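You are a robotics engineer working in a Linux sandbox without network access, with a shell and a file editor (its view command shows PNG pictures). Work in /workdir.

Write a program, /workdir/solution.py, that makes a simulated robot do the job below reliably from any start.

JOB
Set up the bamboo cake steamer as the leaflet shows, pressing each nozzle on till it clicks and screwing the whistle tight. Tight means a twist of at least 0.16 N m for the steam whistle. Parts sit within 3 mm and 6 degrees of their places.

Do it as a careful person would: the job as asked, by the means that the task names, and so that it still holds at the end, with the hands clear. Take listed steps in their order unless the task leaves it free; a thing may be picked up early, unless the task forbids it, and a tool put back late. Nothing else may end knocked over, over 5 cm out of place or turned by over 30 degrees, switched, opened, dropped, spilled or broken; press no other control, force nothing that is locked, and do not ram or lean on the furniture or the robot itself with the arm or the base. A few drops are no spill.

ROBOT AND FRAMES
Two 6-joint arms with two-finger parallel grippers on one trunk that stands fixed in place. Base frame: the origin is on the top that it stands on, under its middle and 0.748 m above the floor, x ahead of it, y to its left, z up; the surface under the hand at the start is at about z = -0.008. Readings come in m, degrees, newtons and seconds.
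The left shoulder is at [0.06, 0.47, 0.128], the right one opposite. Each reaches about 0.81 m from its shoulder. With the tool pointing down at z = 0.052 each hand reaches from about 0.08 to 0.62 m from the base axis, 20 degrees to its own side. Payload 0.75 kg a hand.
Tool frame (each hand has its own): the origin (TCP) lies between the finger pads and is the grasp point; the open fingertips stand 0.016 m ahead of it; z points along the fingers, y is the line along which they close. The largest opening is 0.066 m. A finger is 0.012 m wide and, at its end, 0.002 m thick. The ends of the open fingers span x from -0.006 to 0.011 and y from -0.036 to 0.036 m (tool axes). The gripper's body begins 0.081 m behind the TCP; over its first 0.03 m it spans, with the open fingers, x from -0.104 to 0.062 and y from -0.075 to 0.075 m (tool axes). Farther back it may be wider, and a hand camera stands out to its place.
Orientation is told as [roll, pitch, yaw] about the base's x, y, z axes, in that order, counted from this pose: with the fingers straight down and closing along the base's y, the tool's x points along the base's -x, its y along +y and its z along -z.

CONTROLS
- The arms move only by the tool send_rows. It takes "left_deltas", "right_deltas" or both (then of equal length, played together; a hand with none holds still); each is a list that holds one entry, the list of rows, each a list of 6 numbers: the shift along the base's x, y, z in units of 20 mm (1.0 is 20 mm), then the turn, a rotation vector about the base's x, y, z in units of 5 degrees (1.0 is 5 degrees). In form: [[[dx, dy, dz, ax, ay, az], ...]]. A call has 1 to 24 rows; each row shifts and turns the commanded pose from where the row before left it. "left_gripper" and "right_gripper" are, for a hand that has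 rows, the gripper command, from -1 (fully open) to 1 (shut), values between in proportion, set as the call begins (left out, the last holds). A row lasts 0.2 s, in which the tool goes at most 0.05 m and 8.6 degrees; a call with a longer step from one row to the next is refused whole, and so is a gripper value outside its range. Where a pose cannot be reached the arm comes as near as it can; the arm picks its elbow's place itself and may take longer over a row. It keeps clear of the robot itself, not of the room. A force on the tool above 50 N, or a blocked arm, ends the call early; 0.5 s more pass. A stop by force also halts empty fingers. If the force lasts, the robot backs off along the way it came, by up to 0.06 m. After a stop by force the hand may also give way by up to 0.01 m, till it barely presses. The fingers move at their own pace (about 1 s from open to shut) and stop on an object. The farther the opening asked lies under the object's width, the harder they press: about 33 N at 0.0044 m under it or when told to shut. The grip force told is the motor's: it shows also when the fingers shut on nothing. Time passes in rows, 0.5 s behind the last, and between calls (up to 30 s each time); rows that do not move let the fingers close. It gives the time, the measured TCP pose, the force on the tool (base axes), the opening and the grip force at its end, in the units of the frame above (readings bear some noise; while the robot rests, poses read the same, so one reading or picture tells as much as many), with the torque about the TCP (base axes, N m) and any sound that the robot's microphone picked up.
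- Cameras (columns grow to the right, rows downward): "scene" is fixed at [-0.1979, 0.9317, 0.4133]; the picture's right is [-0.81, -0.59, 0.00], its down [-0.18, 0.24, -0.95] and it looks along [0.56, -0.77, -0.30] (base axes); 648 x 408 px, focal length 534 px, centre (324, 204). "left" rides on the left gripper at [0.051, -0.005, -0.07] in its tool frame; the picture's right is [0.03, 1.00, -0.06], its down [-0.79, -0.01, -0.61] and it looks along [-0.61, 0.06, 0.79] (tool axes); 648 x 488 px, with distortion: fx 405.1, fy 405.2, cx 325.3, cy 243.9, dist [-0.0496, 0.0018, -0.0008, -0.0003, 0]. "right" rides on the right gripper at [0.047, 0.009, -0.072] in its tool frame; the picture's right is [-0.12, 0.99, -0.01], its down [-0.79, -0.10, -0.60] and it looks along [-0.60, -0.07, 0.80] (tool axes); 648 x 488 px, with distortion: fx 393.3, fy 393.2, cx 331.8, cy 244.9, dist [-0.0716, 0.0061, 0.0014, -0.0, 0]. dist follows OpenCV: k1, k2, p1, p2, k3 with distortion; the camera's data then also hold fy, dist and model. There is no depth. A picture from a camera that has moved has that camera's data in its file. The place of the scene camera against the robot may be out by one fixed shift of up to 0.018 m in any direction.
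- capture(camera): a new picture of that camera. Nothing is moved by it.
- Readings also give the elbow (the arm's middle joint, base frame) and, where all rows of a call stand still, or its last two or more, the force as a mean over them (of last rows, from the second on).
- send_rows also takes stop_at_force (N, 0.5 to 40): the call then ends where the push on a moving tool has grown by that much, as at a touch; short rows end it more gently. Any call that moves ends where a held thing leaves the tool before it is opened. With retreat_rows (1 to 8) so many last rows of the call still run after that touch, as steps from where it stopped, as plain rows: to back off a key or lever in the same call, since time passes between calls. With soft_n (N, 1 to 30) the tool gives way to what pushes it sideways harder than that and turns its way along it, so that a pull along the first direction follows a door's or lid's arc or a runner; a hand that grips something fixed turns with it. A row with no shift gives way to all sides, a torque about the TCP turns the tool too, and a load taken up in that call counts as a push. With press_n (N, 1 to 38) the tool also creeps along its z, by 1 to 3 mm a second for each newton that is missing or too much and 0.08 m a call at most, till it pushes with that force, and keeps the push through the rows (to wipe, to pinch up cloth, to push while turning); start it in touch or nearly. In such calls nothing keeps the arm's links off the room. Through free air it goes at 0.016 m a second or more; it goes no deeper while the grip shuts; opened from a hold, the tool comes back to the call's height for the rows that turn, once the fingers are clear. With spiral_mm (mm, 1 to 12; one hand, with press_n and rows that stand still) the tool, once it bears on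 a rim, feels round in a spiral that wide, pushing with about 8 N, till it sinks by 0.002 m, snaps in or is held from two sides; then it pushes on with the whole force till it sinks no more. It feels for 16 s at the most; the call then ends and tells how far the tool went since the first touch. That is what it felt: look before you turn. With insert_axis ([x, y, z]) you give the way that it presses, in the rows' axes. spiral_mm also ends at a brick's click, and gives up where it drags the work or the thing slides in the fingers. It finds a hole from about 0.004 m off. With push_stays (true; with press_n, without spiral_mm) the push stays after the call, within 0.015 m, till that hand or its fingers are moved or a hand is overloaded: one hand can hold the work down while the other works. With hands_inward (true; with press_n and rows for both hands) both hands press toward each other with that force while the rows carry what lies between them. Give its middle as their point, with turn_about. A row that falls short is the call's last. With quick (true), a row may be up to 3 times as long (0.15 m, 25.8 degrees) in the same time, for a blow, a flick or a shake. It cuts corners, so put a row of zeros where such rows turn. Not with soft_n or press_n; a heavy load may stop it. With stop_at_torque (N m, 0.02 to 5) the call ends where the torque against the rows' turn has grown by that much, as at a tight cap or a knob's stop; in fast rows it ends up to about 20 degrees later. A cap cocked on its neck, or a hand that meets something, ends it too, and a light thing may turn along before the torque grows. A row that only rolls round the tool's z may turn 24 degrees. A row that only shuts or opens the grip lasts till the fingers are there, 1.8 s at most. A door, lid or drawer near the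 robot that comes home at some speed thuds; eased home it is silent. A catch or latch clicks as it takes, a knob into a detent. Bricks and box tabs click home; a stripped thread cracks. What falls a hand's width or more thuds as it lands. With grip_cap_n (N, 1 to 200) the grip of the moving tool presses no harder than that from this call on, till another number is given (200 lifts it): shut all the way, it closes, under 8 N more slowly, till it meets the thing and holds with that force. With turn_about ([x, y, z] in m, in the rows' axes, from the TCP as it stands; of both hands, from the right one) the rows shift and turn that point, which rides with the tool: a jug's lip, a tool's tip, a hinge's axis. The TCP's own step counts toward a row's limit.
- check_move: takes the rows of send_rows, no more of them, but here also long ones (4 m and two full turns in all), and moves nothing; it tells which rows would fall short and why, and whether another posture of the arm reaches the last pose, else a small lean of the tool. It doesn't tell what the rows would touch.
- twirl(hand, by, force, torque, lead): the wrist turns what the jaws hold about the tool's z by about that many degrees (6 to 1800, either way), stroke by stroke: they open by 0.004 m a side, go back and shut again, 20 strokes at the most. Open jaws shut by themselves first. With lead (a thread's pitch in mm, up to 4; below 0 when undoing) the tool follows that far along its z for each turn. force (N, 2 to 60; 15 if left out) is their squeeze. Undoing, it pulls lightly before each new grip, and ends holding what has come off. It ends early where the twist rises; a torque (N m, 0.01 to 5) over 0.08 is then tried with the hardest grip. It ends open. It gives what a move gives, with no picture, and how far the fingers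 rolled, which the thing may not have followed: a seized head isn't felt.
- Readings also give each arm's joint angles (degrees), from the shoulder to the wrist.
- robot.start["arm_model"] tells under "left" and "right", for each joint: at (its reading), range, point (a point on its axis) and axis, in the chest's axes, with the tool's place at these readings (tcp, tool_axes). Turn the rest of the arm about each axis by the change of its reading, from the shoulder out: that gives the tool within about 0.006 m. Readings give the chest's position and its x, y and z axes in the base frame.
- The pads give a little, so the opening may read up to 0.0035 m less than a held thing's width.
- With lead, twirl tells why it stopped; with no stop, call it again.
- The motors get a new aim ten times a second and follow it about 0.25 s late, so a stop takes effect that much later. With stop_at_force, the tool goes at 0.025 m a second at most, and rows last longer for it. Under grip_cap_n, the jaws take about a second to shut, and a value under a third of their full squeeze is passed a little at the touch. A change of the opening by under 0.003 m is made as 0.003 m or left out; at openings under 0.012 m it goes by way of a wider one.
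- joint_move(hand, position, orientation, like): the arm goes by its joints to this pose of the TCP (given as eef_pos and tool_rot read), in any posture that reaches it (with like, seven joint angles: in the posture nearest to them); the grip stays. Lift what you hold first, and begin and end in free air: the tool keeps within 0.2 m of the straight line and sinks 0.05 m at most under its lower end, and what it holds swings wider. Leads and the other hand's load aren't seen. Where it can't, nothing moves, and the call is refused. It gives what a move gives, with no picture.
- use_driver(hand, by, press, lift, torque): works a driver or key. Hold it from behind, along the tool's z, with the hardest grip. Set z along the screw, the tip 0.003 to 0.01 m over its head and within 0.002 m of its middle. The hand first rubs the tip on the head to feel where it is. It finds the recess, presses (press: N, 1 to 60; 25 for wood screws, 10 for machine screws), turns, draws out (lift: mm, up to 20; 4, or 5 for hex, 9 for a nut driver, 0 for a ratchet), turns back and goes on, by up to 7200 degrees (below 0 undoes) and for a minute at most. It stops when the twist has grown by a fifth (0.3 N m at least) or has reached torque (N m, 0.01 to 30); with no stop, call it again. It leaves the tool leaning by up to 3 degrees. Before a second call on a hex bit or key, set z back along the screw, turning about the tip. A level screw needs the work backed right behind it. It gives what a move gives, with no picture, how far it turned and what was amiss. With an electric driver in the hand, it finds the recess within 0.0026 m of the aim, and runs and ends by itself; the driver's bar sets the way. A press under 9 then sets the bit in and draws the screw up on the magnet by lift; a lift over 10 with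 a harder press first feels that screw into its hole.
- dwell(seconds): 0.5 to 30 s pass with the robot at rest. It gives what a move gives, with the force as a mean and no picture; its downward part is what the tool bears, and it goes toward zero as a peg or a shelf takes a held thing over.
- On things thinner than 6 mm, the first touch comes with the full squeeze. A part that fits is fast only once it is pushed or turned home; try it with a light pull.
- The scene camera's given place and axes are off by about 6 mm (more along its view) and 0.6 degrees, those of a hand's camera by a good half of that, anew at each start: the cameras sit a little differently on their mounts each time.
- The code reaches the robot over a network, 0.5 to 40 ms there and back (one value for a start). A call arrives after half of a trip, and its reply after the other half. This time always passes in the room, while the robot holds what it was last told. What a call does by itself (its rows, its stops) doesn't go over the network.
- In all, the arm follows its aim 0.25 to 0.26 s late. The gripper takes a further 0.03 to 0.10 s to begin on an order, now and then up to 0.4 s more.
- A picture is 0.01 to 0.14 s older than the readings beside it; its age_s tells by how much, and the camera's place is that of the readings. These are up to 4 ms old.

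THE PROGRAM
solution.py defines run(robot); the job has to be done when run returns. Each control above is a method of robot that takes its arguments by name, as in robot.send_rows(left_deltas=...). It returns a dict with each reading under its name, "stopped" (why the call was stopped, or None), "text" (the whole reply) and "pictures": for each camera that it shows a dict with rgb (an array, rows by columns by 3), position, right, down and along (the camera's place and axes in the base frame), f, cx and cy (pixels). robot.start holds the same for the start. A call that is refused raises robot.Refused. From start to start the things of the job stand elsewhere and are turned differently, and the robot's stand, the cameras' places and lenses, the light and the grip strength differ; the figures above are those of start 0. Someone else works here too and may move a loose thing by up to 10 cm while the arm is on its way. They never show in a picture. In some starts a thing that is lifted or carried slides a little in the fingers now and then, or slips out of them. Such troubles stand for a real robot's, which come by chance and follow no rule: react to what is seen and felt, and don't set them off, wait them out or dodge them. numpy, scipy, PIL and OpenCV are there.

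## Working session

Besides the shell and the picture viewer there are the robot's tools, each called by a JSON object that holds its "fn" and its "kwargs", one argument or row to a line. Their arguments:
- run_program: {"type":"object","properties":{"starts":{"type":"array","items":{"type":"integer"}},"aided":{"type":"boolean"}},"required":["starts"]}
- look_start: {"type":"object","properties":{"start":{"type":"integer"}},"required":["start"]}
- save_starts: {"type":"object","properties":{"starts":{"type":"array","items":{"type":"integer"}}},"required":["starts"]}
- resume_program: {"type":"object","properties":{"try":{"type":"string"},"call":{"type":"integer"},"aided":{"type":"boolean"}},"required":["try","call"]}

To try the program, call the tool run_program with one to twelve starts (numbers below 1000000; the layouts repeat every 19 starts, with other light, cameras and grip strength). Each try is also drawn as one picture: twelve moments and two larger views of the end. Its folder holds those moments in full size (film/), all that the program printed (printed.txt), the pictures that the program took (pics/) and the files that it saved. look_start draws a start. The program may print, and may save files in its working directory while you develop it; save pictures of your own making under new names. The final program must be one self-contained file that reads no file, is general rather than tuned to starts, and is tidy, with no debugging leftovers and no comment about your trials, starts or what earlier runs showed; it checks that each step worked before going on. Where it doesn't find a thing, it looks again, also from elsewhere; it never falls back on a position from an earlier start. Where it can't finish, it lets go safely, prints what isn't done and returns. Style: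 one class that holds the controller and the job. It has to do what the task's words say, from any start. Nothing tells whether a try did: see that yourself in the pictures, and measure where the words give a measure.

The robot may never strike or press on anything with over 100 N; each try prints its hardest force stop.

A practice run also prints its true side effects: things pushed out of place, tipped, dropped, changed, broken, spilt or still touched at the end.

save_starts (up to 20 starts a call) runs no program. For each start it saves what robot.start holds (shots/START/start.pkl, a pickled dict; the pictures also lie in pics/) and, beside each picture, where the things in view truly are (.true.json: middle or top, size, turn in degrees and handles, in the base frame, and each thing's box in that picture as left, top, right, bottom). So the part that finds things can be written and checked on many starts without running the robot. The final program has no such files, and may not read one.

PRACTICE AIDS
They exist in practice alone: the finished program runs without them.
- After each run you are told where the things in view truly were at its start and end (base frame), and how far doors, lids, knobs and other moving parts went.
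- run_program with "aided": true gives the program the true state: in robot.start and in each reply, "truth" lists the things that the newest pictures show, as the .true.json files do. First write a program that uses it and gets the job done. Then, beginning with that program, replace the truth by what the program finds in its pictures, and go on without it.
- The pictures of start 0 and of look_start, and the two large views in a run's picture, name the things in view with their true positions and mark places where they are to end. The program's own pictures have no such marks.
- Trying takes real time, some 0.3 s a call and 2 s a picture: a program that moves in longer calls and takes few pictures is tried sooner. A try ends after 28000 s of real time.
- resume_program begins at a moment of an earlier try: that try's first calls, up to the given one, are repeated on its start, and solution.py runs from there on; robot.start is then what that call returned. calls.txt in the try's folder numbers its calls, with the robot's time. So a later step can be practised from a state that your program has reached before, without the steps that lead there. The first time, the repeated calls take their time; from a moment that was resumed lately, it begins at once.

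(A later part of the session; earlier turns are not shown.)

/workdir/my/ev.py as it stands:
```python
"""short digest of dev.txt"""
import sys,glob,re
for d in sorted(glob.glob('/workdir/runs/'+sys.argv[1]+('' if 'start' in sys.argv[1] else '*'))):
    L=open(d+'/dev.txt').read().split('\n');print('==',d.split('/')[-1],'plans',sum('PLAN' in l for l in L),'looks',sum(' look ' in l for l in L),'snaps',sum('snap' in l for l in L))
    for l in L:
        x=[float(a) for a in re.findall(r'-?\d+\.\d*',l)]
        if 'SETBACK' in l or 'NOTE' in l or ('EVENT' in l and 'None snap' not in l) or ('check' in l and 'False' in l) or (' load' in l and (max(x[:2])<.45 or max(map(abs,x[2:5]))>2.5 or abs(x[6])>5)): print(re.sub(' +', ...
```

{"fn": "run_program", "kwargs": {
  "starts": [4,8],
  "aided": true
}}

```text
start 4: the program ran to its end; ended at 691 s after 488 calls; force stops 0; side effects: none; picture: runs/019_start4/film.png
truly, at the start (base frame, m): cake boiler middle [0.404, -0.13, 0.039], turned 88.0 degrees; bamboo tube middle [0.204, -0.283, 0.028], turned -169.0 degrees; tube lid middle [0.382, -0.38, 0.009], turned 67.0 degrees; bamboo tube middle [0.201, 0.361, 0.028], turned -49.0 degrees; tube strainer middle [0.283, 0.373, 0.016], turned 164.0 degrees; tube lid middle [0.286, -0.354, 0.009], turned 172.0 degrees; bamboo tube middle [0.363, 0.183, 0.028], turned 137.0 degrees; tube strainer middle [0.279, 0.294, 0.016], turned 97.0 degrees; tube lid middle [0.485, -0.356, 0.009], turned 132.0 degrees; bamboo tube middle [0.602, -0.473, 0.028], turned -47.0 degrees; tube strainer middle [0.652, -0.321, 0.016], turned 146.0 degrees; tube lid middle [0.065, -0.321, 0.009], turned 67.0 degrees; steam nozzle middle [0.477, 0.292, 0.007],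 turned 161.0 degrees; steam nozzle middle [0.239, 0.134, 0.007], turned 37.0 degrees; steam nozzle middle [0.122, 0.062, 0.007], turned -139.0 degrees; steam whistle middle [0.536, 0.369, 0.007], turned -169.0 degrees
truly, at the end (base frame, m): cake boiler middle [0.404, -0.13, 0.039], turned 88.0 degrees; bamboo tube middle [0.204, -0.283, 0.028], turned -169.0 degrees; tube strainer middle [0.26, -0.135, 0.016], turned 148.0 degrees; tube lid middle [0.382, -0.38, 0.009], turned 67.0 degrees; bamboo tube middle [0.201, 0.361, 0.028], turned -49.0 degrees; tube strainer middle [0.283, 0.373, 0.016], turned 164.0 degrees; tube lid middle [0.286, -0.354, 0.009], turned 172.0 degrees; bamboo tube middle [0.363, 0.183, 0.028], turned 137.0 degrees; tube strainer middle [0.279, 0.294, 0.016], turned 97.0 degrees; bamboo tube middle [0.602, -0.473, 0.028], turned -47.0 degrees; tube lid middle [0.065, -0.321, 0.009], turned 67.0 degrees; steam nozzle middle [0.406, -0.059, 0.077], turned -31.0 degrees; steam nozzle middle [0.401, -0.248, 0.077], turned 66.0 degrees; steam nozzle middle [0.104, -0.131, 0.007], turned -29.0 degrees; steam nozzle middle [0.122, 0.062, 0.007], turned -139.0 degrees; steam whistle middle [0.408, 0.0, 0.104], turned -173.0 degrees
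whistle tightened to 0.31 N m after 45 degrees
trying again: the fingers missed the nozzle
trying again: the fingers missed the nozzle
trying again: the fingers missed the nozzle
trying again: the fingers missed the nozzle
trying again: the fingers missed the nozzle
trying again: the nozzle can't be brought to its place
trying again: the fingers missed the nozzle
trying again: the nozzle isn't where it was
24, in persist
    return step(*arguments)
  File "solution.py", line 1575, in w
    pre=after(J,*a,**k);next(pre);r=f(J,*a,**k)
                                    ~^^^^^^^^^^
  File "solution.py", line 1503, in supply
    self.pick(part, leg)
    ~~~~~~~~~^^^^^^^^^^^
  File "solution.py", line 1338, in pick
    raise Setback("the fingers missed the %s" % part.kind)
<run_path>.Setback: the fingers missed the nozzle

calls 488 cpu 230

start 8: the program ran to its end; ended at 872 s after 704 calls; force stops 0; side effects: putu lid is still touched; picture: runs/019_start8/film.png
truly, at the start (base frame, m): cake boiler middle [0.394, 0.003, 0.039], turned -89.0 degrees; bamboo tube middle [0.36, 0.238, 0.027], turned 29.0 degrees; bamboo tube middle [0.566, 0.527, 0.027], turned 40.0 degrees; tube strainer middle [0.056, -0.09, 0.014], turned 112.0 degrees; tube lid middle [0.543, -0.337, 0.006], turned 25.0 degrees; bamboo tube middle [0.462, 0.394, 0.027], turned 115.0 degrees; tube strainer middle [0.199, 0.322, 0.014], turned 155.0 degrees; tube lid middle [0.22, 0.035, 0.006], turned 116.0 degrees; bamboo tube middle [0.429, 0.283, 0.027], turned -83.0 degrees; tube strainer middle [0.198, -0.332, 0.014], turned 179.0 degrees; steam nozzle middle [0.372, 0.385, 0.004], turned -108.0 degrees; steam nozzle middle [0.658, 0.374, 0.004], turned -113.0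 degrees; steam nozzle middle [0.593, 0.38, 0.004], turned 3.0 degrees; steam whistle middle [0.354, -0.258, 0.004], turned 7.0 degrees; leaflet middle [0.612, 0.02, 0.121], turned -99.0 degrees
truly, at the end (base frame, m): cake boiler middle [0.395, 0.004, 0.039], turned -89.0 degrees; bamboo tube middle [0.396, -0.075, 0.117], turned -17.0 degrees; tube strainer middle [0.395, 0.063, 0.116], turned -71.0 degrees; tube lid middle [0.179, -0.082, 0.006], turned -149.0 degrees; bamboo tube middle [0.394, 0.132, 0.117], turned -18.0 degrees; tube strainer middle [0.394, -0.006, 0.116], turned 71.0 degrees; tube lid middle [0.394, -0.076, 0.185], turned 116.0 degrees; bamboo tube middle [0.395, 0.063, 0.117], turned 87.0 degrees; tube strainer middle [0.394, 0.132, 0.116], turned -92.0 degrees; tube lid middle [0.22, 0.035, 0.006], turned 116.0 degrees; bamboo tube middle [0.395, -0.006, 0.117], turned -110.0 degrees; tube strainer middle [0.396, -0.074, 0.116], turned -165.0 degrees; tube lid middle [0.268, -0.039, 0.006], turned 72.0 degrees; steam nozzle middle [0.393, 0.133, 0.081], turned -136.0 degrees; steam nozzle middle [0.395, -0.005, 0.081], turned -162.0 degrees; steam nozzle middle [0.394, 0.064, 0.081], turned -27.0 degrees
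whistle tightened to 0.42 N m after 970 degrees
trying again: the nozzle doesn't go home
trying again: the tube isn't where it was
trying again: the lid can't be made out in the fingers
trying again: the lid can't be made out in the fingers
trying again: the lid can't be made out in the fingers
trying again: the lid can't be made out in the fingers
trying again: the lid can't be made out in the fingers
trying again: the lid can't be made out in the fingers
le "solution.py", line 1505, in supply
    return self.fit(leg.hand, station)
           ~~~~~~~~^^^^^^^^^^^^^^^^^^^
  File "solution.py", line 1575, in w
    pre=after(J,*a,**k);next(pre);r=f(J,*a,**k)
                                    ~^^^^^^^^^^
  File "solution.py", line 1421, in fit
    raise Setback("the %s can't be made out in the fingers" % kind)
<run_path>.Setback: the lid can't be made out in the fingers

calls 704 cpu 88
```

```bash
cd /workdir && python my/ev.py 019
```

```text
== 019_start4 plans 25 looks 65 snaps 2
[97] check whistle False m0.77 q0.79 [-0.2 0.3 4.3 0.1 -0. 0. ]
[111] check whistle False m0.79 q0.80 [ 0. -0.3 4. 0.1 -0. -0. ]
[145] SETBACK the fingers missed the nozzle
[153] SETBACK the fingers missed the nozzle
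[220] SETBACK the fingers missed the nozzle
[248] SETBACK the fingers missed the nozzle
[292] SETBACK the fingers missed the nozzle
[339] load m0.00 0.82 [-10.6 0. 2.4 -0. -0. 0. ] w 25.3/28.5 tilt 20
[404] SETBACK the nozzle can't be brought to its place
[433] SETBACK the fingers missed the nozzle
[473] SETBACK the nozzle isn't where it was
[488] SETBACK the fingers missed the nozzle
== 019_start8 plans 26 looks 91 snaps 4
[111] check whistle False m0.68 q0.67 [ 0.1 -0.6 3.9 0.1 -0.2 0. ]
[212] SETBACK the nozzle doesn't go home
[430] SETBACK the tube isn't where it was
[506] check strainer False m0.20 q0.25 [-0.3 -0.7 1.4 -1.5 1.4 -0. ]
[525] check strainer False m0.12 q0.13 [ 0.5 1.3 -0.4 1.7 0.2 0. ]
[547] check strainer False m0.38 q0.29 [ 0.7 0.5 -2. -2.4 -0.5 0. ]
[566] check strainer False m0.00 q0.22 [-1. 0.4 1.9 -0.8 1.9 0. ]
[578] load m0.00 0.00 [0. 0. 0. 0. 0. 0.] w 15.0/16.0 tilt 25
[578] SETBACK the lid can't be made out in the fingers
[598] load m0.00 0.00 [0. 0. 0. 0. 0. 0.] w 14.8/16.0 tilt 5
[598] SETBACK the lid can't be made out in the fingers
[620] load m0.00 0.00 [0. 0. 0. 0. 0. 0.] w 15.0/16.0 tilt 4
[620] SETBACK the lid can't be made out in the fingers
[641] load m0.00 0.00 [0. 0. 0. 0. 0. 0.] w 14.8/16.0 tilt 5
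[641] SETBACK the lid can't be made out in the fingers
[662] load m0.00 0.00 [0. 0. 0. 0. 0. 0.] w 14.8/16.0 tilt 5
[662] SETBACK the lid can't be made out in the fingers
[683] load m0.00 0.00 [0. 0. 0. 0. 0. 0.] w 14.8/16.0 tilt 5
[683] SETBACK the lid can't be made out in the fingers
[704] load m0.00 0.00 [0. 0. 0. 0. 0. 0.] w 15.0/16.0 tilt 5
[704] SETBACK the lid can't be made out in the fingers
```

```bash
cd /workdir && wc -l src/* && cat src/1_geometry.py src/2_shapes.py
```

```text
  156 src/1_geometry.py
  165 src/2_shapes.py
  233 src/3_vision.py
  383 src/4_map.py
  179 src/5_motion.py
   73 src/6_plan.py
  348 src/7_job.py
 1537 total
"""Sets up the bamboo cake steamer with two arms and their hand cameras.

The parts are found by fitting their outlines in the hand cameras' pictures. A Kalman filter keeps
their places together with the errors of the arms' readings. Each part is then fetched (stood up or
passed to the other arm on the way, if need be), fitted and checked, in the leaflet's order.
Lengths are in metres and angles in radians, unless said otherwise; poses are 4 x 4 matrices.
"""
from functools import lru_cache
from itertools import combinations, permutations, product
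from types import SimpleNamespace as Record

import cv2
import numpy as np
from numpy.linalg import inv, norm
from scipy.sparse.csgraph import dijkstra
from scipy.spatial.transform import Rotation

MM = 0.001
DEG = np.pi / 180
X, Y, Z = range(3)
UP = np.array([0.0, 0.0, 1.0])

# ---------------------------------------------------------------------------------------- robot

HANDS = ("left", "right")
SIDE = {"left": 1, "right": -1}
SHOULDER = {hand: np.array([0.06, 0.47 * SIDE[hand], 0.128]) for hand in HANDS}
UPPER_ARM = np.array([0.05955, 0.0, 0.3])
FOREARM = 0.3
WRIST_TO_TCP = 0.1997
JOINT_LOW = np.array([-165, -95, 22, -165, 14, -170]) * DEG
JOINT_HIGH = np.array([165, 66, 165, 165, 121, 170]) * DEG
JOINT_WEIGHT = np.array([0.5, 0.5, 0.35, 0.2, 0.2, 0.1])     # about how far a radian moves the hand
STIFFNESS = np.array([180, 330, 400, 90, 100, 15])           # N m for each radian
FINGERS_DOWN = np.diag([-1.0, 1.0, -1.0])
FINGERTIP = 0.016
FULL_OPENING = 0.066
PAD = np.array([3, 0, 11]) * MM         # where parts are gripped, in the tool frame
# Balls (x, y, z, radius; mm, tool frame) that wrap one finger, counted from its pad, and the hand's body.
FINGER_BALLS = np.array([[0, 0.7, 14, 2], [7, 0.7, 14, 2], [3.4, 2.5, 8, 4], [3.5, 4.5, -1, 6.5],
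                         [3.5, 7, -13, 10], [4, 10, -28, 13], [4.5, 14, -46, 18], [4.5, 18, -68, 24]]) * MM
BODY_BALLS = np.array([[0, -56, -95, 24], [0, 56, -95, 24], [0, -25, -100, 30], [0, 25, -100, 30],
                       [50, 0, -76, 19], [42, 0, -105, 24], [-45, 0, -120, 30], [-82, -14, -120, 27],
                       [-82, 14, -120, 27], [0, 0, -145, 45], [0, 0, -200, 45]]) * MM
MAST = np.array([[0, 0, 0], [0, 0, 0.08], [-0.165, 0, 0.56], [-0.165, 0, 1.0]])

# ------------------------------------------------------------------------------------- geometry
# Most of these functions take whole arrays of angles, points or poses as well as single ones.


def unit(vectors):
    return vectors / (norm(vectors, axis=-1, keepdims=True) + 1e-12)


def about(axis, angle):
    i, j = (axis + 1) % 3, (axis + 2) % 3
    matrix = np.zeros(np.shape(angle) + (3, 3))
    matrix[..., axis, axis] = 1
    matrix[..., i, i] = matrix[..., j, j] = np.cos(angle)
    matrix[..., j, i], matrix[..., i, j] = np.sin(angle), -np.sin(angle)
    return matrix


def frame(place=(0, 0, 0), axes=np.eye(3)):
    pose = np.zeros(np.broadcast_shapes(np.shape(place)[:-1], axes.shape[:-2]) + (4, 4))
    pose[..., :3, :3], pose[..., :3, 3], pose[..., 3, 3] = axes, place, 1
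    return pose


def carry(pose, points):
    """Points given in the pose's own frame, told in the frame that the pose is given in."""
    return points @ np.swapaxes(pose[..., :3, :3], -1, -2) + pose[..., None, :3, 3]


def shifted(pose, shift):
    return frame(pose[..., :3, 3] + shift, pose[..., :3, :3])


def nudged(pose, twist):
    """The pose shifted by twist[:3] and turned about its own origin by twist[3:]."""
    return frame(pose[:3, 3] + twist[..., :3], Rotation.from_rotvec(twist[..., 3:]).as_matrix() @ pose[:3, :3])


def twist_between(start, end):
    turn = Rotation.from_matrix(end[..., :3, :3] @ np.swapaxes(start[..., :3, :3], -1, -2)).as_rotvec()
    return np.concatenate([end[..., :3, 3] - start[..., :3, 3], turn], -1)


def heading(vector):
    return np.arctan2(vector[..., 1], vector[..., 0])


def pointing(azimuth, tilt):
    """Tool axes with the fingers closing level and raised from straight down toward the azimuth."""
    return about(Z, azimuth) @ about(Y, -tilt) @ FINGERS_DOWN


def slopes(function, at):
    """The value and the Jacobian of a function that takes many arguments at once."""
    values = function(at + 1e-6 * np.eye(len(at) + 1, len(at)))
    return values[-1], (values[:-1] - values[-1]).T / 1e-6


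def outside(excess):
    """Signed distance to a box or cylinder, from how far a point exceeds each of its bounds."""
    return norm(np.maximum(excess, 0), axis=-1) + np.minimum(np.max(excess, axis=-1), 0)


def from_cylinder(points, radius, half_height):
    return outside(np.stack([np.hypot(points[..., 0], points[..., 1]) - radius, abs(points[..., 2]) - half_height], -1))


def from_rod(points, start, end):
    share = np.clip((points - start) @ (end - start) / np.sum((end - start) ** 2), 0, 1)
    return norm(points - start - share[..., None] * (end - start), axis=-1)


def elbow_of(hand, joints):
    return SHOULDER[hand] + about(Z, joints[..., 0]) @ about(Y, joints[..., 1]) @ UPPER_ARM


def forward(hand, joints):
    waist, shoulder, elbow, twist, bend, roll = np.moveaxis(joints, -1, 0)
    forearm = about(Z, waist) @ about(Y, shoulder + elbow - np.pi / 2)
    axes = forearm @ about(X, twist) @ about(Y, bend) @ about(X, roll) @ about(Y, np.pi / 2)
    return frame(elbow_of(hand, joints) + FOREARM * forearm[..., 0] + WRIST_TO_TCP * axes[..., 2], axes)


def inverse(hand, pose):
    """Joint angles for a tool pose, elbow up; out of reach, those of the straight arm."""
    wrist = pose[..., :3, 3] - WRIST_TO_TCP * pose[..., :3, 2] - SHOULDER[hand]
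    upper, crank = norm(UPPER_ARM), np.arctan2(UPPER_ARM[0], UPPER_ARM[2])
    bend = np.arccos(np.clip((np.sum(wrist ** 2, -1) - upper ** 2 - FOREARM ** 2) / (2 * upper * FOREARM), -1, 1))
    lean = (np.arccos(unit(wrist)[..., 2]) - np.arctan2(FOREARM * np.sin(bend), upper + FOREARM * np.cos(bend)))
    rest = about(Y, np.pi / 2 - lean - bend) @ about(Z, -heading(wrist)) @ pose[..., :3, :3] @ about(Y, -np.pi / 2)
    return np.stack([heading(wrist), lean - crank, bend + crank, np.arctan2(rest[..., 1, 0], -rest[..., 2, 0]),
                     np.arccos(np.clip(rest[..., 0, 0], -1, 1)), np.arctan2(rest[..., 0, 1], rest[..., 0, 2])], -1)


def joint_room(joints):
    """How far the joints are from the nearest of their limits."""
    return np.minimum(joints - JOINT_LOW, JOINT_HIGH - joints).min(-1)


def levers(hand, joints):
    """How far the pads move along x, y and z for a radian of each joint."""
    return slopes(lambda angles: carry(forward(hand, angles), PAD)[:, 0], joints)[1]


def friction(hand, joints):
    """By how much each joint's command must lead it: against gravity, and to either side of that."""
    reach = norm(forward(hand, joints)[:2, 3] - SHOULDER[hand][:2])
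    return (np.array([0, 0.15 - 3 * reach, -0.27, 0, -0.08, 0]) * DEG,
            np.array([0.11, 0.3 + 1.5 * reach, 0.32, 0.08, 0.2, 0.14]) * DEG)


# --------------------------------------------------------------------------------------- shapes
# Nominal sizes; the factor by which the whole set differs from them is measured at each start.

BOILER = np.array([165, 57, 71.5]) * MM             # half length, half width, height
STATIONS = np.array([-120.1, -55.8, 8.6, 72.9, 132.4]) * MM    # four stubs and the stud
STUD = 4
LEAFLET_RIDGE = (0.345, 0.61)                       # behind and above its front edge, in widths
COLOURS = ("table", "brass", "wood", "steel", "red")

# Round parts by their half section: radius and height (mm) of each corner, whether that corner
# shows as an edge, and the colour of the face that follows it.
SECTIONS = {
    "whistle": [(4.9, 0, 1, ""), (13.1, 0, 1, "brass"), (13.35, 15.45, 1, ""), (7.55, 19.35, 1, "brass"),
                (7.55, 29.05, 1, ""), (2.7, 29.1, 0, ""), (2.7, 32.7, 0, ""), (9.05, 32.8, 1, "brass"),
                (9.15, 52, 0, "brass"), (7.6, 56.2, 0, "brass"), (4.3, 59.4, 0, "brass"), (0, 60.5, 0, ""),
                (0, 14, 0, ""), (3.7, 14, 0, ""), (3.7, 1.2, 1, "")],
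    "nozzle": [(6.2, 0, 1, "brass"), (22, 0, 1, ""), (22, 11.55, 1, "brass"), (14.5, 11.55, 1, ""),
               (14.5, 21, 1, "brass"), (12.6, 23.1, 1, "brass"), (6.1, 23.1, 1, "")],
    "tube": [(16.3, 0, 1, "wood"), (19.7, 0, 1, "wood"), (19.7, 31.5, 1, ""), (19.7, 35.7, 1, "wood"),
             (19.7, 67.2, 1, "wood"), (16.3, 67.2, 0, ""), (15.25, 66, 1, ""), (15.25, 1.2, 1, "")],
    "strainer": [(0, 0, 0, "steel"), (12.5, 0, 0, ""), (14.2, 1.7, 1, ""), (14.2, 8.9, 1, "steel"),
                 (12.9, 10.3, 0, "steel"), (2.8, 10.3, 0, ""), (2.8, 33, 0, ""), (5.1, 34.9, 1, ""),
                 (5.1, 41.5, 1, "steel"), (3.8, 42.6, 0, "steel"), (0, 42.6, 0, "")],
    "lid": [(0, 0, 0, "steel"), (9.2, 0, 1, ""), (14.1, 4, 0, ""), (14.1, 7, 0, "steel"),
            (20.65, 7.3, 1, ""), (20.65, 9.2, 1, "steel"), (6.3, 11.6, 1, "red"), (7.45, 16.4, 0, "red"),
            (7.5, 25.7, 1, "red"), (5.7, 27.8, 1, "red"), (0, 27.8, 0, "")],
    "stub": [(2.3, 0, 0, ""), (5.3, 0, 1, "brass"), (5.3, 9.8, 1, "brass"), (3.3, 12, 0, "brass"),
             (2.3, 12, 1, "")],
    "stud": [(0, 0, 0, ""), (3.6, 0, 1, "brass"), (3.6, 11.7, 0, "brass"), (2.8, 12.5, 1, "brass"),
             (0, 12.5, 0, "")],
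}
RADIUS = {kind: max(corner[0] for corner in section) * MM for kind, section in SECTIONS.items()}
HEIGHT = {kind: max(corner[1] for corner in section) * MM for kind, section in SECTIONS.items()}
MATERIAL = {"whistle": "brass", "nozzle": "brass", "tube": "wood", "strainer": "steel", "lid": "steel",
            "stub": "brass", "stud": "brass"}
# Height of each part's lower end over the boiler's top, once it is in place.
SEAT = {"stub": 0, "stud": 4.3 * MM, "whistle": 5.6 * MM, "nozzle": 0, "tube": 11.55 * MM, "strainer": 23.1 * MM,
        "lid": 71.6 * MM}


def seat_of(kind, station):
    """Where a part's middle belongs, from the middle of the boiler's top."""
    return np.array([STATIONS[station], 0, SEAT[kind] + HEIGHT[kind] / 2])


def corners_of(kind):
    """The half section in metres, about the part's middle."""
    return np.array([corner[:2] for corner in SECTIONS[kind]]) * MM - [0, HEIGHT[kind] / 2]


def resting_height(kind, lean):
    """Height of a part's middle over what it rests on, with its axis leaning by that much."""
    return np.max(corners_of(kind) @ [np.sin(lean), -np.cos(lean)])


def in_material(kind, points):
    section = np.zeros((400, 140), np.uint8)
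    cv2.fillPoly(section, [np.round(corners_of(kind) * 4000 + [0, 200]).astype(np.int32)], 1)
    section = cv2.erode(section, np.ones((3, 3), np.uint8))
    rows = np.clip(np.round(points[..., 2] * 4000 + 200), 0, 399).astype(int)
    columns = np.minimum(np.round(norm(points[..., :2], axis=-1) * 4000), 139).astype(int)
    return section[rows, columns] > 0


def revolved(corner, angles):
    return np.stack([corner[0] * np.cos(angles), corner[0] * np.sin(angles), corner[1] + 0 * angles], -1)


@lru_cache(maxsize=None)
def skin_of(kind):
    return np.concatenate([revolved(corner, np.arange(24) * 15 * DEG) for corner in corners_of(kind)])


def straight(start, end, count):
    """Points along a straight edge, with their tangents."""
    start, end = np.array(start, float), np.array(end, float)
    points = start + (np.arange(count)[:, None] + 0.5) / max(count, 1) * (end - start)
    return points, np.tile(unit(end - start), (count, 1))


def joined(pieces):
    return [np.concatenate(column) for column in zip(*pieces)]


@lru_cache(maxsize=None)
def appearance(kind, elevation, distance):
    """How a round part looks from its +x side (degrees, metres): its edges, and spots of known colour.

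    The spots come in groups, one for each colour; the last group lies just outside the outline.
    """
    towards = about(Y, -elevation * DEG)
    eye = towards[:, 0] * distance
    corners = corners_of(kind)
    step = min(max(distance / 70, 1.5 * MM), RADIUS[kind] / 2.5)

    def in_sight(points):
        rays = points[:, None] + unit(eye - points)[:, None] * np.geomspace(MM, 80 * MM, 50)[:, None]
        return ~in_material(kind, rays).any(1)

    edges, faces = [], {}
    normals = unit(np.roll(corners, -1, 0) - corners)[:, ::-1] * [1, -1]
    for number, (_, _, sharp, colour) in enumerate(SECTIONS[kind]):
        corner, after, normal = corners[number], corners[(number + 1) % len(corners)], normals[number]
        if corner[0] > 0:
            angles = np.linspace(0, 2 * np.pi, max(8, int(2 * np.pi * corner[0] / step)), endpoint=False)
            front, next_front = (np.sum(revolved(side, angles) * (eye - revolved(corner, angles)), 1) > 0
                                 for side in (normals[number - 1], normal))
            angles = angles[(front != next_front) | (front & bool(sharp))]
            edges.append((revolved(corner, angles), revolved((1, 0), angles + np.pi / 2)))
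        grazing = normal @ (corner - [0, eye[2]])
        if normal[0] * eye[0] > abs(grazing) and corner[0] + after[0] > 0:
            count = int(norm(after - corner) * np.cos(elevation * DEG) / step + 0.6)
            for angle in np.arccos(grazing / (normal[0] * eye[0])) * np.array([-1, 1]):
                edges.append(straight(revolved(corner, angle), revolved(after, angle), count))
        if colour:
            count = np.arange(int(np.pi * (corner[0] + after[0]) * norm(after - corner) / (2.5 * MM) ** 2) + 4)
            spots = revolved((corner + np.outer(0.2 + 0.6 * count / len(count), after - corner)).T, count * 2.4)
            facing = revolved(normal, count * 2.4) @ towards[:, 0] > 0.1 + 0.9 * (count * 0.755 % 1)
            faces.setdefault(colour, []).extend(spots[facing & in_sight(spots)])
    points, tangents = joined(edges)
    seen = in_sight(points)
    around = revolved((1, 0), np.arange(12) * 30 * DEG)[:, :2] @ towards[:, 1:].T
    skin = skin_of(kind)
    groups = [(colour, np.array(spots[::len(spots) // 12 + 1])) for colour, spots in faces.items() if len(spots) > 3]
    groups.append((MATERIAL[kind], skin[np.argmax(around @ skin.T, 1)] + 4 * MM * around))
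    return Record(points=points[seen], tangents=tangents[seen], groups=groups)


def rounded_distance(distance):
    return 1.3 ** round(np.log(distance) / np.log(1.3))


def round_edges(kind, eye):
    """Edge points and tangents of a round part for an eye, all in the part's frame."""
    elevation = 2 * round(np.arcsin(eye[2] / norm(eye)) / DEG / 2)
    look, turn = appearance(kind, elevation, rounded_distance(norm(eye))), about(Z, heading(eye))
    return look.points @ turn.T, look.tangents @ turn.T


def boiler_edges(stacks, eye):
    """The rim of the boiler's top and the outermost thing at each station."""
    corners = BOILER * [[1, 1, 0], [1, -1, 0], [-1, -1, 0], [-1, 1, 0]]
    spacing = max(eye[2] / 60, 2 * MM)
    edges = [straight(a, b, int(norm(b - a) / spacing)) for a, b in zip(corners, np.roll(corners, 1, 0))]
    if "whistle" not in stacks[STUD]:
        hexagon = revolved((8.7 * MM, SEAT["stud"]), np.arange(30, 360, 60) * DEG) + [STATIONS[STUD], 0, 0]
        edges += [straight(a, b, 3) for a, b in zip(hexagon, np.roll(hexagon, 1, 0))]
    for station, stack in enumerate(stacks):
        kind = "tube" if stack[-1] == "strainer" else stack[-1]
        points, tangents = round_edges(kind, eye - seat_of(kind, station))
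        edges.append((points + seat_of(kind, station), tangents))
    return joined(edges)


def finger_edges(opening, length):
    """The fingers' ends and so much of their long edges (mm), in the tool frame."""
    edges, y = [], opening / MM / 2
    for mirror in (np.array([1, 1, 1]) * MM, np.array([1, -1, 1]) * MM):
        edges.append(straight(mirror * [7.4, y, 16], mirror * [-0.6, y, 16], 8))
        for tip, way in (([-1.55, y, 16], [-0.166, 0, -1]), ([8.4, y + 1.35, 16], [0.205, 0.426, -1])):
            tip, way = mirror * tip, mirror * way
            edges.append(straight(tip + 2 * way, tip + length * way, 11))
    return joined(edges)
```

```bash
cd /workdir && cat src/3_vision.py
```

```text
# --------------------------------------------------------------------------------------- vision
# Poses in this section are in the camera's frame, with the things at their nominal size.

CONTRAST = np.array([[0.35, 1.2, 0], [0.5, -1.2, 0.9], [0.15, 0, -0.9]], np.float32)


def make_view(picture, **details):
    rgb = cv2.GaussianBlur(np.asarray(picture["rgb"], np.float32), (0, 0), 0.8)
    usable = np.zeros(rgb.shape[:2], np.uint8)
    usable[3:-3, 3:-3] = 1
    return Record(rgb=rgb, usable=usable, focal=np.array([picture["f"], picture.get("fy", picture["f"])]),
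                  centre=np.array([picture["cx"], picture["cy"]]),
                  lens=np.array(picture.get("dist", np.zeros(5)), float), **details)


def project(view, points):
    k1, k2, p1, p2 = view.lens[:4]
    depth = np.maximum(points[..., 2], np.hypot(points[..., 0], points[..., 1]) / 1.7 + 1e-9)
    x, y = points[..., 0] / depth, points[..., 1] / depth
    r2 = x * x + y * y
    gain = 1 + r2 * (k1 + k2 * r2) + 2 * (p2 * x + p1 * y)
    return np.stack([x * gain + p2 * r2, y * gain + p1 * r2], -1) * view.focal + view.centre


def lookup(image, pixels):
    columns = np.clip(pixels[..., 0] + 0.5, 0, image.shape[1] - 1).astype(int)
    return image[np.clip(pixels[..., 1] + 0.5, 0, image.shape[0] - 1).astype(int), columns]


def project_edges(view, points, tangents):
    """Pixels and unit normals of edge points."""
    pixels = project(view, points)
    return pixels, unit(project(view, points + 1e-4 * tangents) - pixels)[..., ::-1] * [1, -1]


def hide_fingers(view, mount):
    corners = np.array([[9.5, -0.7, 16.6], [-2.3, -0.7, 16.6], [-14.2, -0.7, -56], [-20, 45, -60],
                        [24, 45, -56], [24, 32, -56], [9.5, 1.5, 16.6]]) * MM + [0, view.opening / 2, 0]
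    for side in (1, -1):
        outline = carry(inv(mount), np.linspace(corners, np.roll(corners, -1, 0), 12, axis=1) * [1, side, 1])
        cv2.fillPoly(view.usable, [project(view, outline.reshape(-1, 3)).astype(np.int32)], 0)


def hide(view, points):
    """Leaves out of the search what lies behind the convex body that these points span."""
    ahead = points[points[:, 2] > 0.01]
    if len(ahead) > 2:
        cv2.fillConvexPoly(view.usable, cv2.convexHull(project(view, ahead).astype(np.int32)), 0)


def chroma(rgb):
    """Logarithms of red over green and of green over blue."""
    return -np.diff(np.log(rgb + 4), axis=-1)


def learn_palette(views):
    """The chroma that a camera gives to grey things and, counted from that, to the reddish table."""
    rgb = np.concatenate([view.rgb[::4, ::4].reshape(-1, 3) for view in views])
    tones = chroma(rgb[(rgb.max(1) > 55) & (rgb.max(1) < 245)])

    def commonest(choice):
        counts, xs, ys = np.histogram2d(*choice.T, bins=100, range=[[-0.5, 1.5]] * 2)
        i, j = np.unravel_index(cv2.GaussianBlur(counts, (0, 0), 1.5).argmax(), counts.shape)
        return np.array([xs[i], ys[j]], np.float32) + 0.01

    grey = commonest(tones[tones[:, 0] < 0.25])
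    return Record(grey=grey, table=commonest(tones[tones[:, 0] > grey[0] + 0.17]) - grey)


def ramp(values, zero, one):
    return np.clip((values - zero) / (one - zero), 0, 1)


def classify(view, palette):
    """Adds to a view how well each pixel agrees with each of COLOURS."""
    tone = chroma(view.rgb) - palette.grey
    red, yellow = tone[..., 0], tone[..., 1]
    along = tone @ palette.table / (palette.table @ palette.table)
    across = np.abs(tone @ unit(palette.table[::-1] * np.float32([1, -1])))
    lit = ramp(np.maximum(view.rgb[..., 0], view.rgb[..., 1]), 25, 50)
    table = ramp(along, 0.5, 0.7) * ramp(along, 1.6, 1.3) * ramp(across, 0.12, 0.06)
    view.colours = {
        "table": table * lit,
        "brass": ramp(yellow - 0.6 * np.abs(red), 0.15, 0.45) * ramp(red, -0.15, -0.03) * (1 - table),
        "wood": ramp(yellow - 0.4 * np.abs(red), 0.0, 0.1) * ramp(yellow, 0.9, 0.6) * (1 - table),
        "steel": ramp(np.hypot(red, yellow), 0.3, 0.15) * lit * (1 - table),
        "red": ramp(red, 0.3, 0.5) * ramp(yellow - red, 0.2, 0.0) * (1 - 0.6 * table),
    }


def edge_field(view, blur):
    """For each pixel the doubled angle of the edge there, as a vector no longer than 1."""
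    smooth = np.log(cv2.GaussianBlur(view.rgb, (0, 0), blur) + 18) @ CONTRAST
    gx, gy = (cv2.Sobel(smooth, -1, *order) * np.float32(blur / 8) for order in ((1, 0), (0, 1)))
    xx, xy, yy = (np.einsum("ijk,ijk->ij", a, b) for a, b in ((gx, gx), (gx, gy), (gy, gy)))
    return np.dstack([xx - yy, 2 * xy]) / (xx + yy + 0.025 ** 2)[..., None]


def edge_agreement(view, points, tangents):
    """How well each set of edge points lies on the picture's edges, and the share of it in sight."""
    pixels, normals = project_edges(view, points, tangents)
    usable, field = lookup(view.usable, pixels), lookup(view.field, pixels)
    x, y = normals[..., 0], normals[..., 1]
    match = field[..., 0] * (x * x - y * y) + field[..., 1] * 2 * x * y
    return (match * usable).sum(-1) / (usable.sum(-1) + 2), usable.mean(-1)


def likeness(view, kind, middles, axes, least_seen):
    """How much the picture looks like this part at each of many poses, from 0 to 1."""
    towards = -unit(middles)
    sine = np.clip(np.sum(towards * axes, 1), -1, 1)
    side = unit(towards - sine[:, None] * axes)
    bases = np.stack([side, np.cross(axes, side), axes], 1)
    elevations = 4 * np.round(np.arcsin(sine) / DEG / 4).astype(int)
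    scores = np.zeros(len(middles))
    for elevation in np.unique(elevations):
        rows = np.flatnonzero(elevations == elevation)
        look = appearance(kind, elevation, rounded_distance(np.median(norm(middles[rows], axis=1))))
        colour = np.ones(len(rows))
        for number, (name, spots) in enumerate(look.groups, 1):
            pixels = project(view, spots @ bases[rows] + middles[rows, None])
            match, usable = lookup(view.colours[name], pixels), lookup(view.usable, pixels)
            match = 1 - match if number == len(look.groups) else match
            share = ((match * usable).sum(1) + 0.5) / (usable.sum(1) + 1)
            rows, colour = rows[share > 0.3], (colour * share)[share > 0.3]
        sparse = slice(None, None, len(look.points) // 70 + 1)
        edges, seen = edge_agreement(view, look.points[sparse] @ bases[rows] + middles[rows, None],
                                     look.tangents[sparse] @ bases[rows])
        scores[rows] = edges * colour ** (1 / len(look.groups)) * (seen >= least_seen)
    return scores


def nearest_edges(view, pixels, normals, reach):
    """Offset to the likeliest edge along each normal, and how far it is to be trusted."""
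    steps = np.arange(-np.ceil(reach) - 1, np.ceil(reach) + 1.1, 0.5)
    line, sideways = pixels[:, None] + steps[:, None] * normals[:, None], normals[:, None, ::-1] * [1, -1]
    lanes = np.array([cv2.remap(view.rgb, (line + lane * sideways).astype(np.float32), None,
                                cv2.INTER_LINEAR, borderMode=cv2.BORDER_REPLICATE) for lane in (-1, 0, 1)])
    lanes = lanes / (lanes.mean((0, 2), keepdims=True) + 18) @ CONTRAST
    profile = lanes.mean(0)
    rise = norm(profile[:, 2:] - profile[:, :-2], axis=-1)
    before, here, after = rise[:, :-2], rise[:, 1:-1], rise[:, 2:]
    peak = (here >= before) & (here >= after) & (norm(lanes[0] - lanes[2], axis=-1)[:, 2:-2] < 1.1 * here)
    best = np.argmax(peak * here / (here + 0.06) * np.exp(-(steps[2:-2] / reach) ** 2), 1)
    before, here, after, peak = (values[np.arange(len(best)), best] for values in (before, here, after, peak))
    fine = np.clip(0.25 * (after - before) / np.maximum(2 * here - before - after, 1e-6), -0.3, 0.3)
    return steps[2:-2][best] + fine, peak * lookup(view.usable, pixels) * here ** 2 / (here ** 2 + 0.04 ** 2)


def fit_pose(view, model, pose, freedom, reach):
    """Lays a model's edges on the picture's, searching first as far as reach (pixels).

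    model(eye) gives the edges; the columns of freedom are the twists, each of one standard deviation,
    by which the pose may change. The result's rows are the weighted edge equations for a further twist.
    """
    moved = np.zeros(freedom.shape[1])
    last = max(2.0, 0.6 * MM * view.focal[0] / norm(pose[:3, 3]))
    for reach in np.geomspace(max(reach, last), last, 5):
        points, tangents = model(inv(pose)[:3, 3])
        arms = points @ pose[:3, :3].T
        pixels, normals = project_edges(view, arms + pose[:3, 3], tangents @ pose[:3, :3].T)
        offsets, trust = nearest_edges(view, pixels, normals, reach)
        flow = project(view, arms + pose[:3, 3] + 1e-6 * np.eye(3)[:, None]) - pixels
        by_shift = np.sum(flow * normals, -1).T / 1e-6
        by_twist = np.hstack([by_shift, np.cross(arms, by_shift)])
        slope, step = by_twist @ freedom, np.zeros_like(moved)
        for width in np.maximum(reach * np.array([0.6, 0.4, 0.3, 0.3]), 0.8):
            weights = 2 * trust / (1 + ((offsets - slope @ step) / width) ** 2) ** 2
            step = np.linalg.solve(slope.T * weights @ slope + np.eye(len(step)),
                                   slope.T @ (weights * offsets) - moved)
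        rows = np.c_[by_twist, offsets - slope @ step]
        pose, moved = nudged(pose, freedom @ step), moved + step
    seen = lookup(view.usable, pixels).sum()
    quality = np.sum(trust * np.exp(-(2 * rows[:, 6] / last) ** 2)) / (seen + 2)
    return Record(view=view, pose=pose, quality=quality, seen=seen, rows=rows * np.sqrt(weights)[:, None])


def freedoms(pose, shifts, turns):
    """Twists along (metres) and about (degrees) the axes of a pose, as columns."""
    return np.kron(np.eye(2), pose[:3, :3]) * np.r_[shifts, np.array(turns) * DEG]


def fit_part(view, kind, pose, freedom):
    fit = fit_pose(view, lambda eye: round_edges(kind, eye), pose, freedom, 3 * MM * view.focal[0] / norm(pose[:3, 3]))
    score = likeness(view, kind, fit.pose[None, :3, 3], fit.pose[None, :3, 2], 0.2)[0]
    fit.kind, fit.merit = kind, np.sqrt(fit.quality * max(score, 0))
    return fit


def condensed(fit, depth_doubt, turn_doubt):
    """A fit's equations as six of unit variance, allowing for errors that all its edges share."""
    distance, ray = norm(fit.pose[:3, 3]), unit(fit.pose[:3, 3])
    shared = np.diag([0.1 * MM + 0.0012 * distance] * 3 + [turn_doubt] * 3)
    shared[:3, :3] += depth_doubt * distance * np.outer(ray, ray)
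    system = np.vstack([np.c_[fit.rows[:, :6] @ shared, fit.rows], np.eye(6, 13)])
    return np.linalg.qr(system, mode="r")[6:12, 6:]


def find_mount(view, mount):
    """The camera's pose on the hand, put right by where the picture shows the fingers."""
    tool = inv(mount)
    points, tangents = finger_edges(view.opening, 14)
    view.field = edge_field(view, 2.5)
    shifts = np.array(list(product(np.arange(-9, 9, 0.7), np.arange(-9, 9, 0.7), range(-14, 15, 2)))) * MM
    scores, _ = edge_agreement(view, carry(tool, points) + shifts[:, None], tangents @ tool[:3, :3].T)
    fit = fit_pose(view, lambda eye: finger_edges(view.opening, 28), shifted(tool, shifts[scores.argmax()]),
                   np.eye(6, 3) * 5 * MM, 8)
    return inv(fit.pose)


def twin_misfit(first, second, state):
    """How far apart two entries of the filter are that may be the same thing."""
    return (state[..., first.slot[:2]] - state[..., second.slot[:2]]) / (1.5 * MM)


def jointly_likeliest(pairs, misfits, spread):
    """The best one-to-one choice among pairs, given some misfits for each and their covariance."""
    def gain(chosen):
        rows = np.arange(len(misfits)).reshape(len(pairs), -1)[list(chosen)].ravel()
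        block = spread[np.ix_(rows, rows)]
        surprise = misfits[rows] @ np.linalg.solve(block, misfits[rows]) + np.linalg.slogdet(block)[1]
        return 28 * len(chosen) - surprise

    likely = [i for i in range(len(pairs)) if gain([i]) > -12]
    best, beam = (0, ()), [(0, ())]
    while beam:
        grown = {tuple(sorted(chosen + (i,))) for _, chosen in beam for i in likely
                 if all(pairs[i][0] is not pairs[j][0] and pairs[i][1] is not pairs[j][1] for j in chosen)}
        beam = sorted(((gain(chosen), chosen) for chosen in grown), reverse=True)[:15]
        best = max([best] + beam)
    return [pairs[i] for i in best[1]]
```

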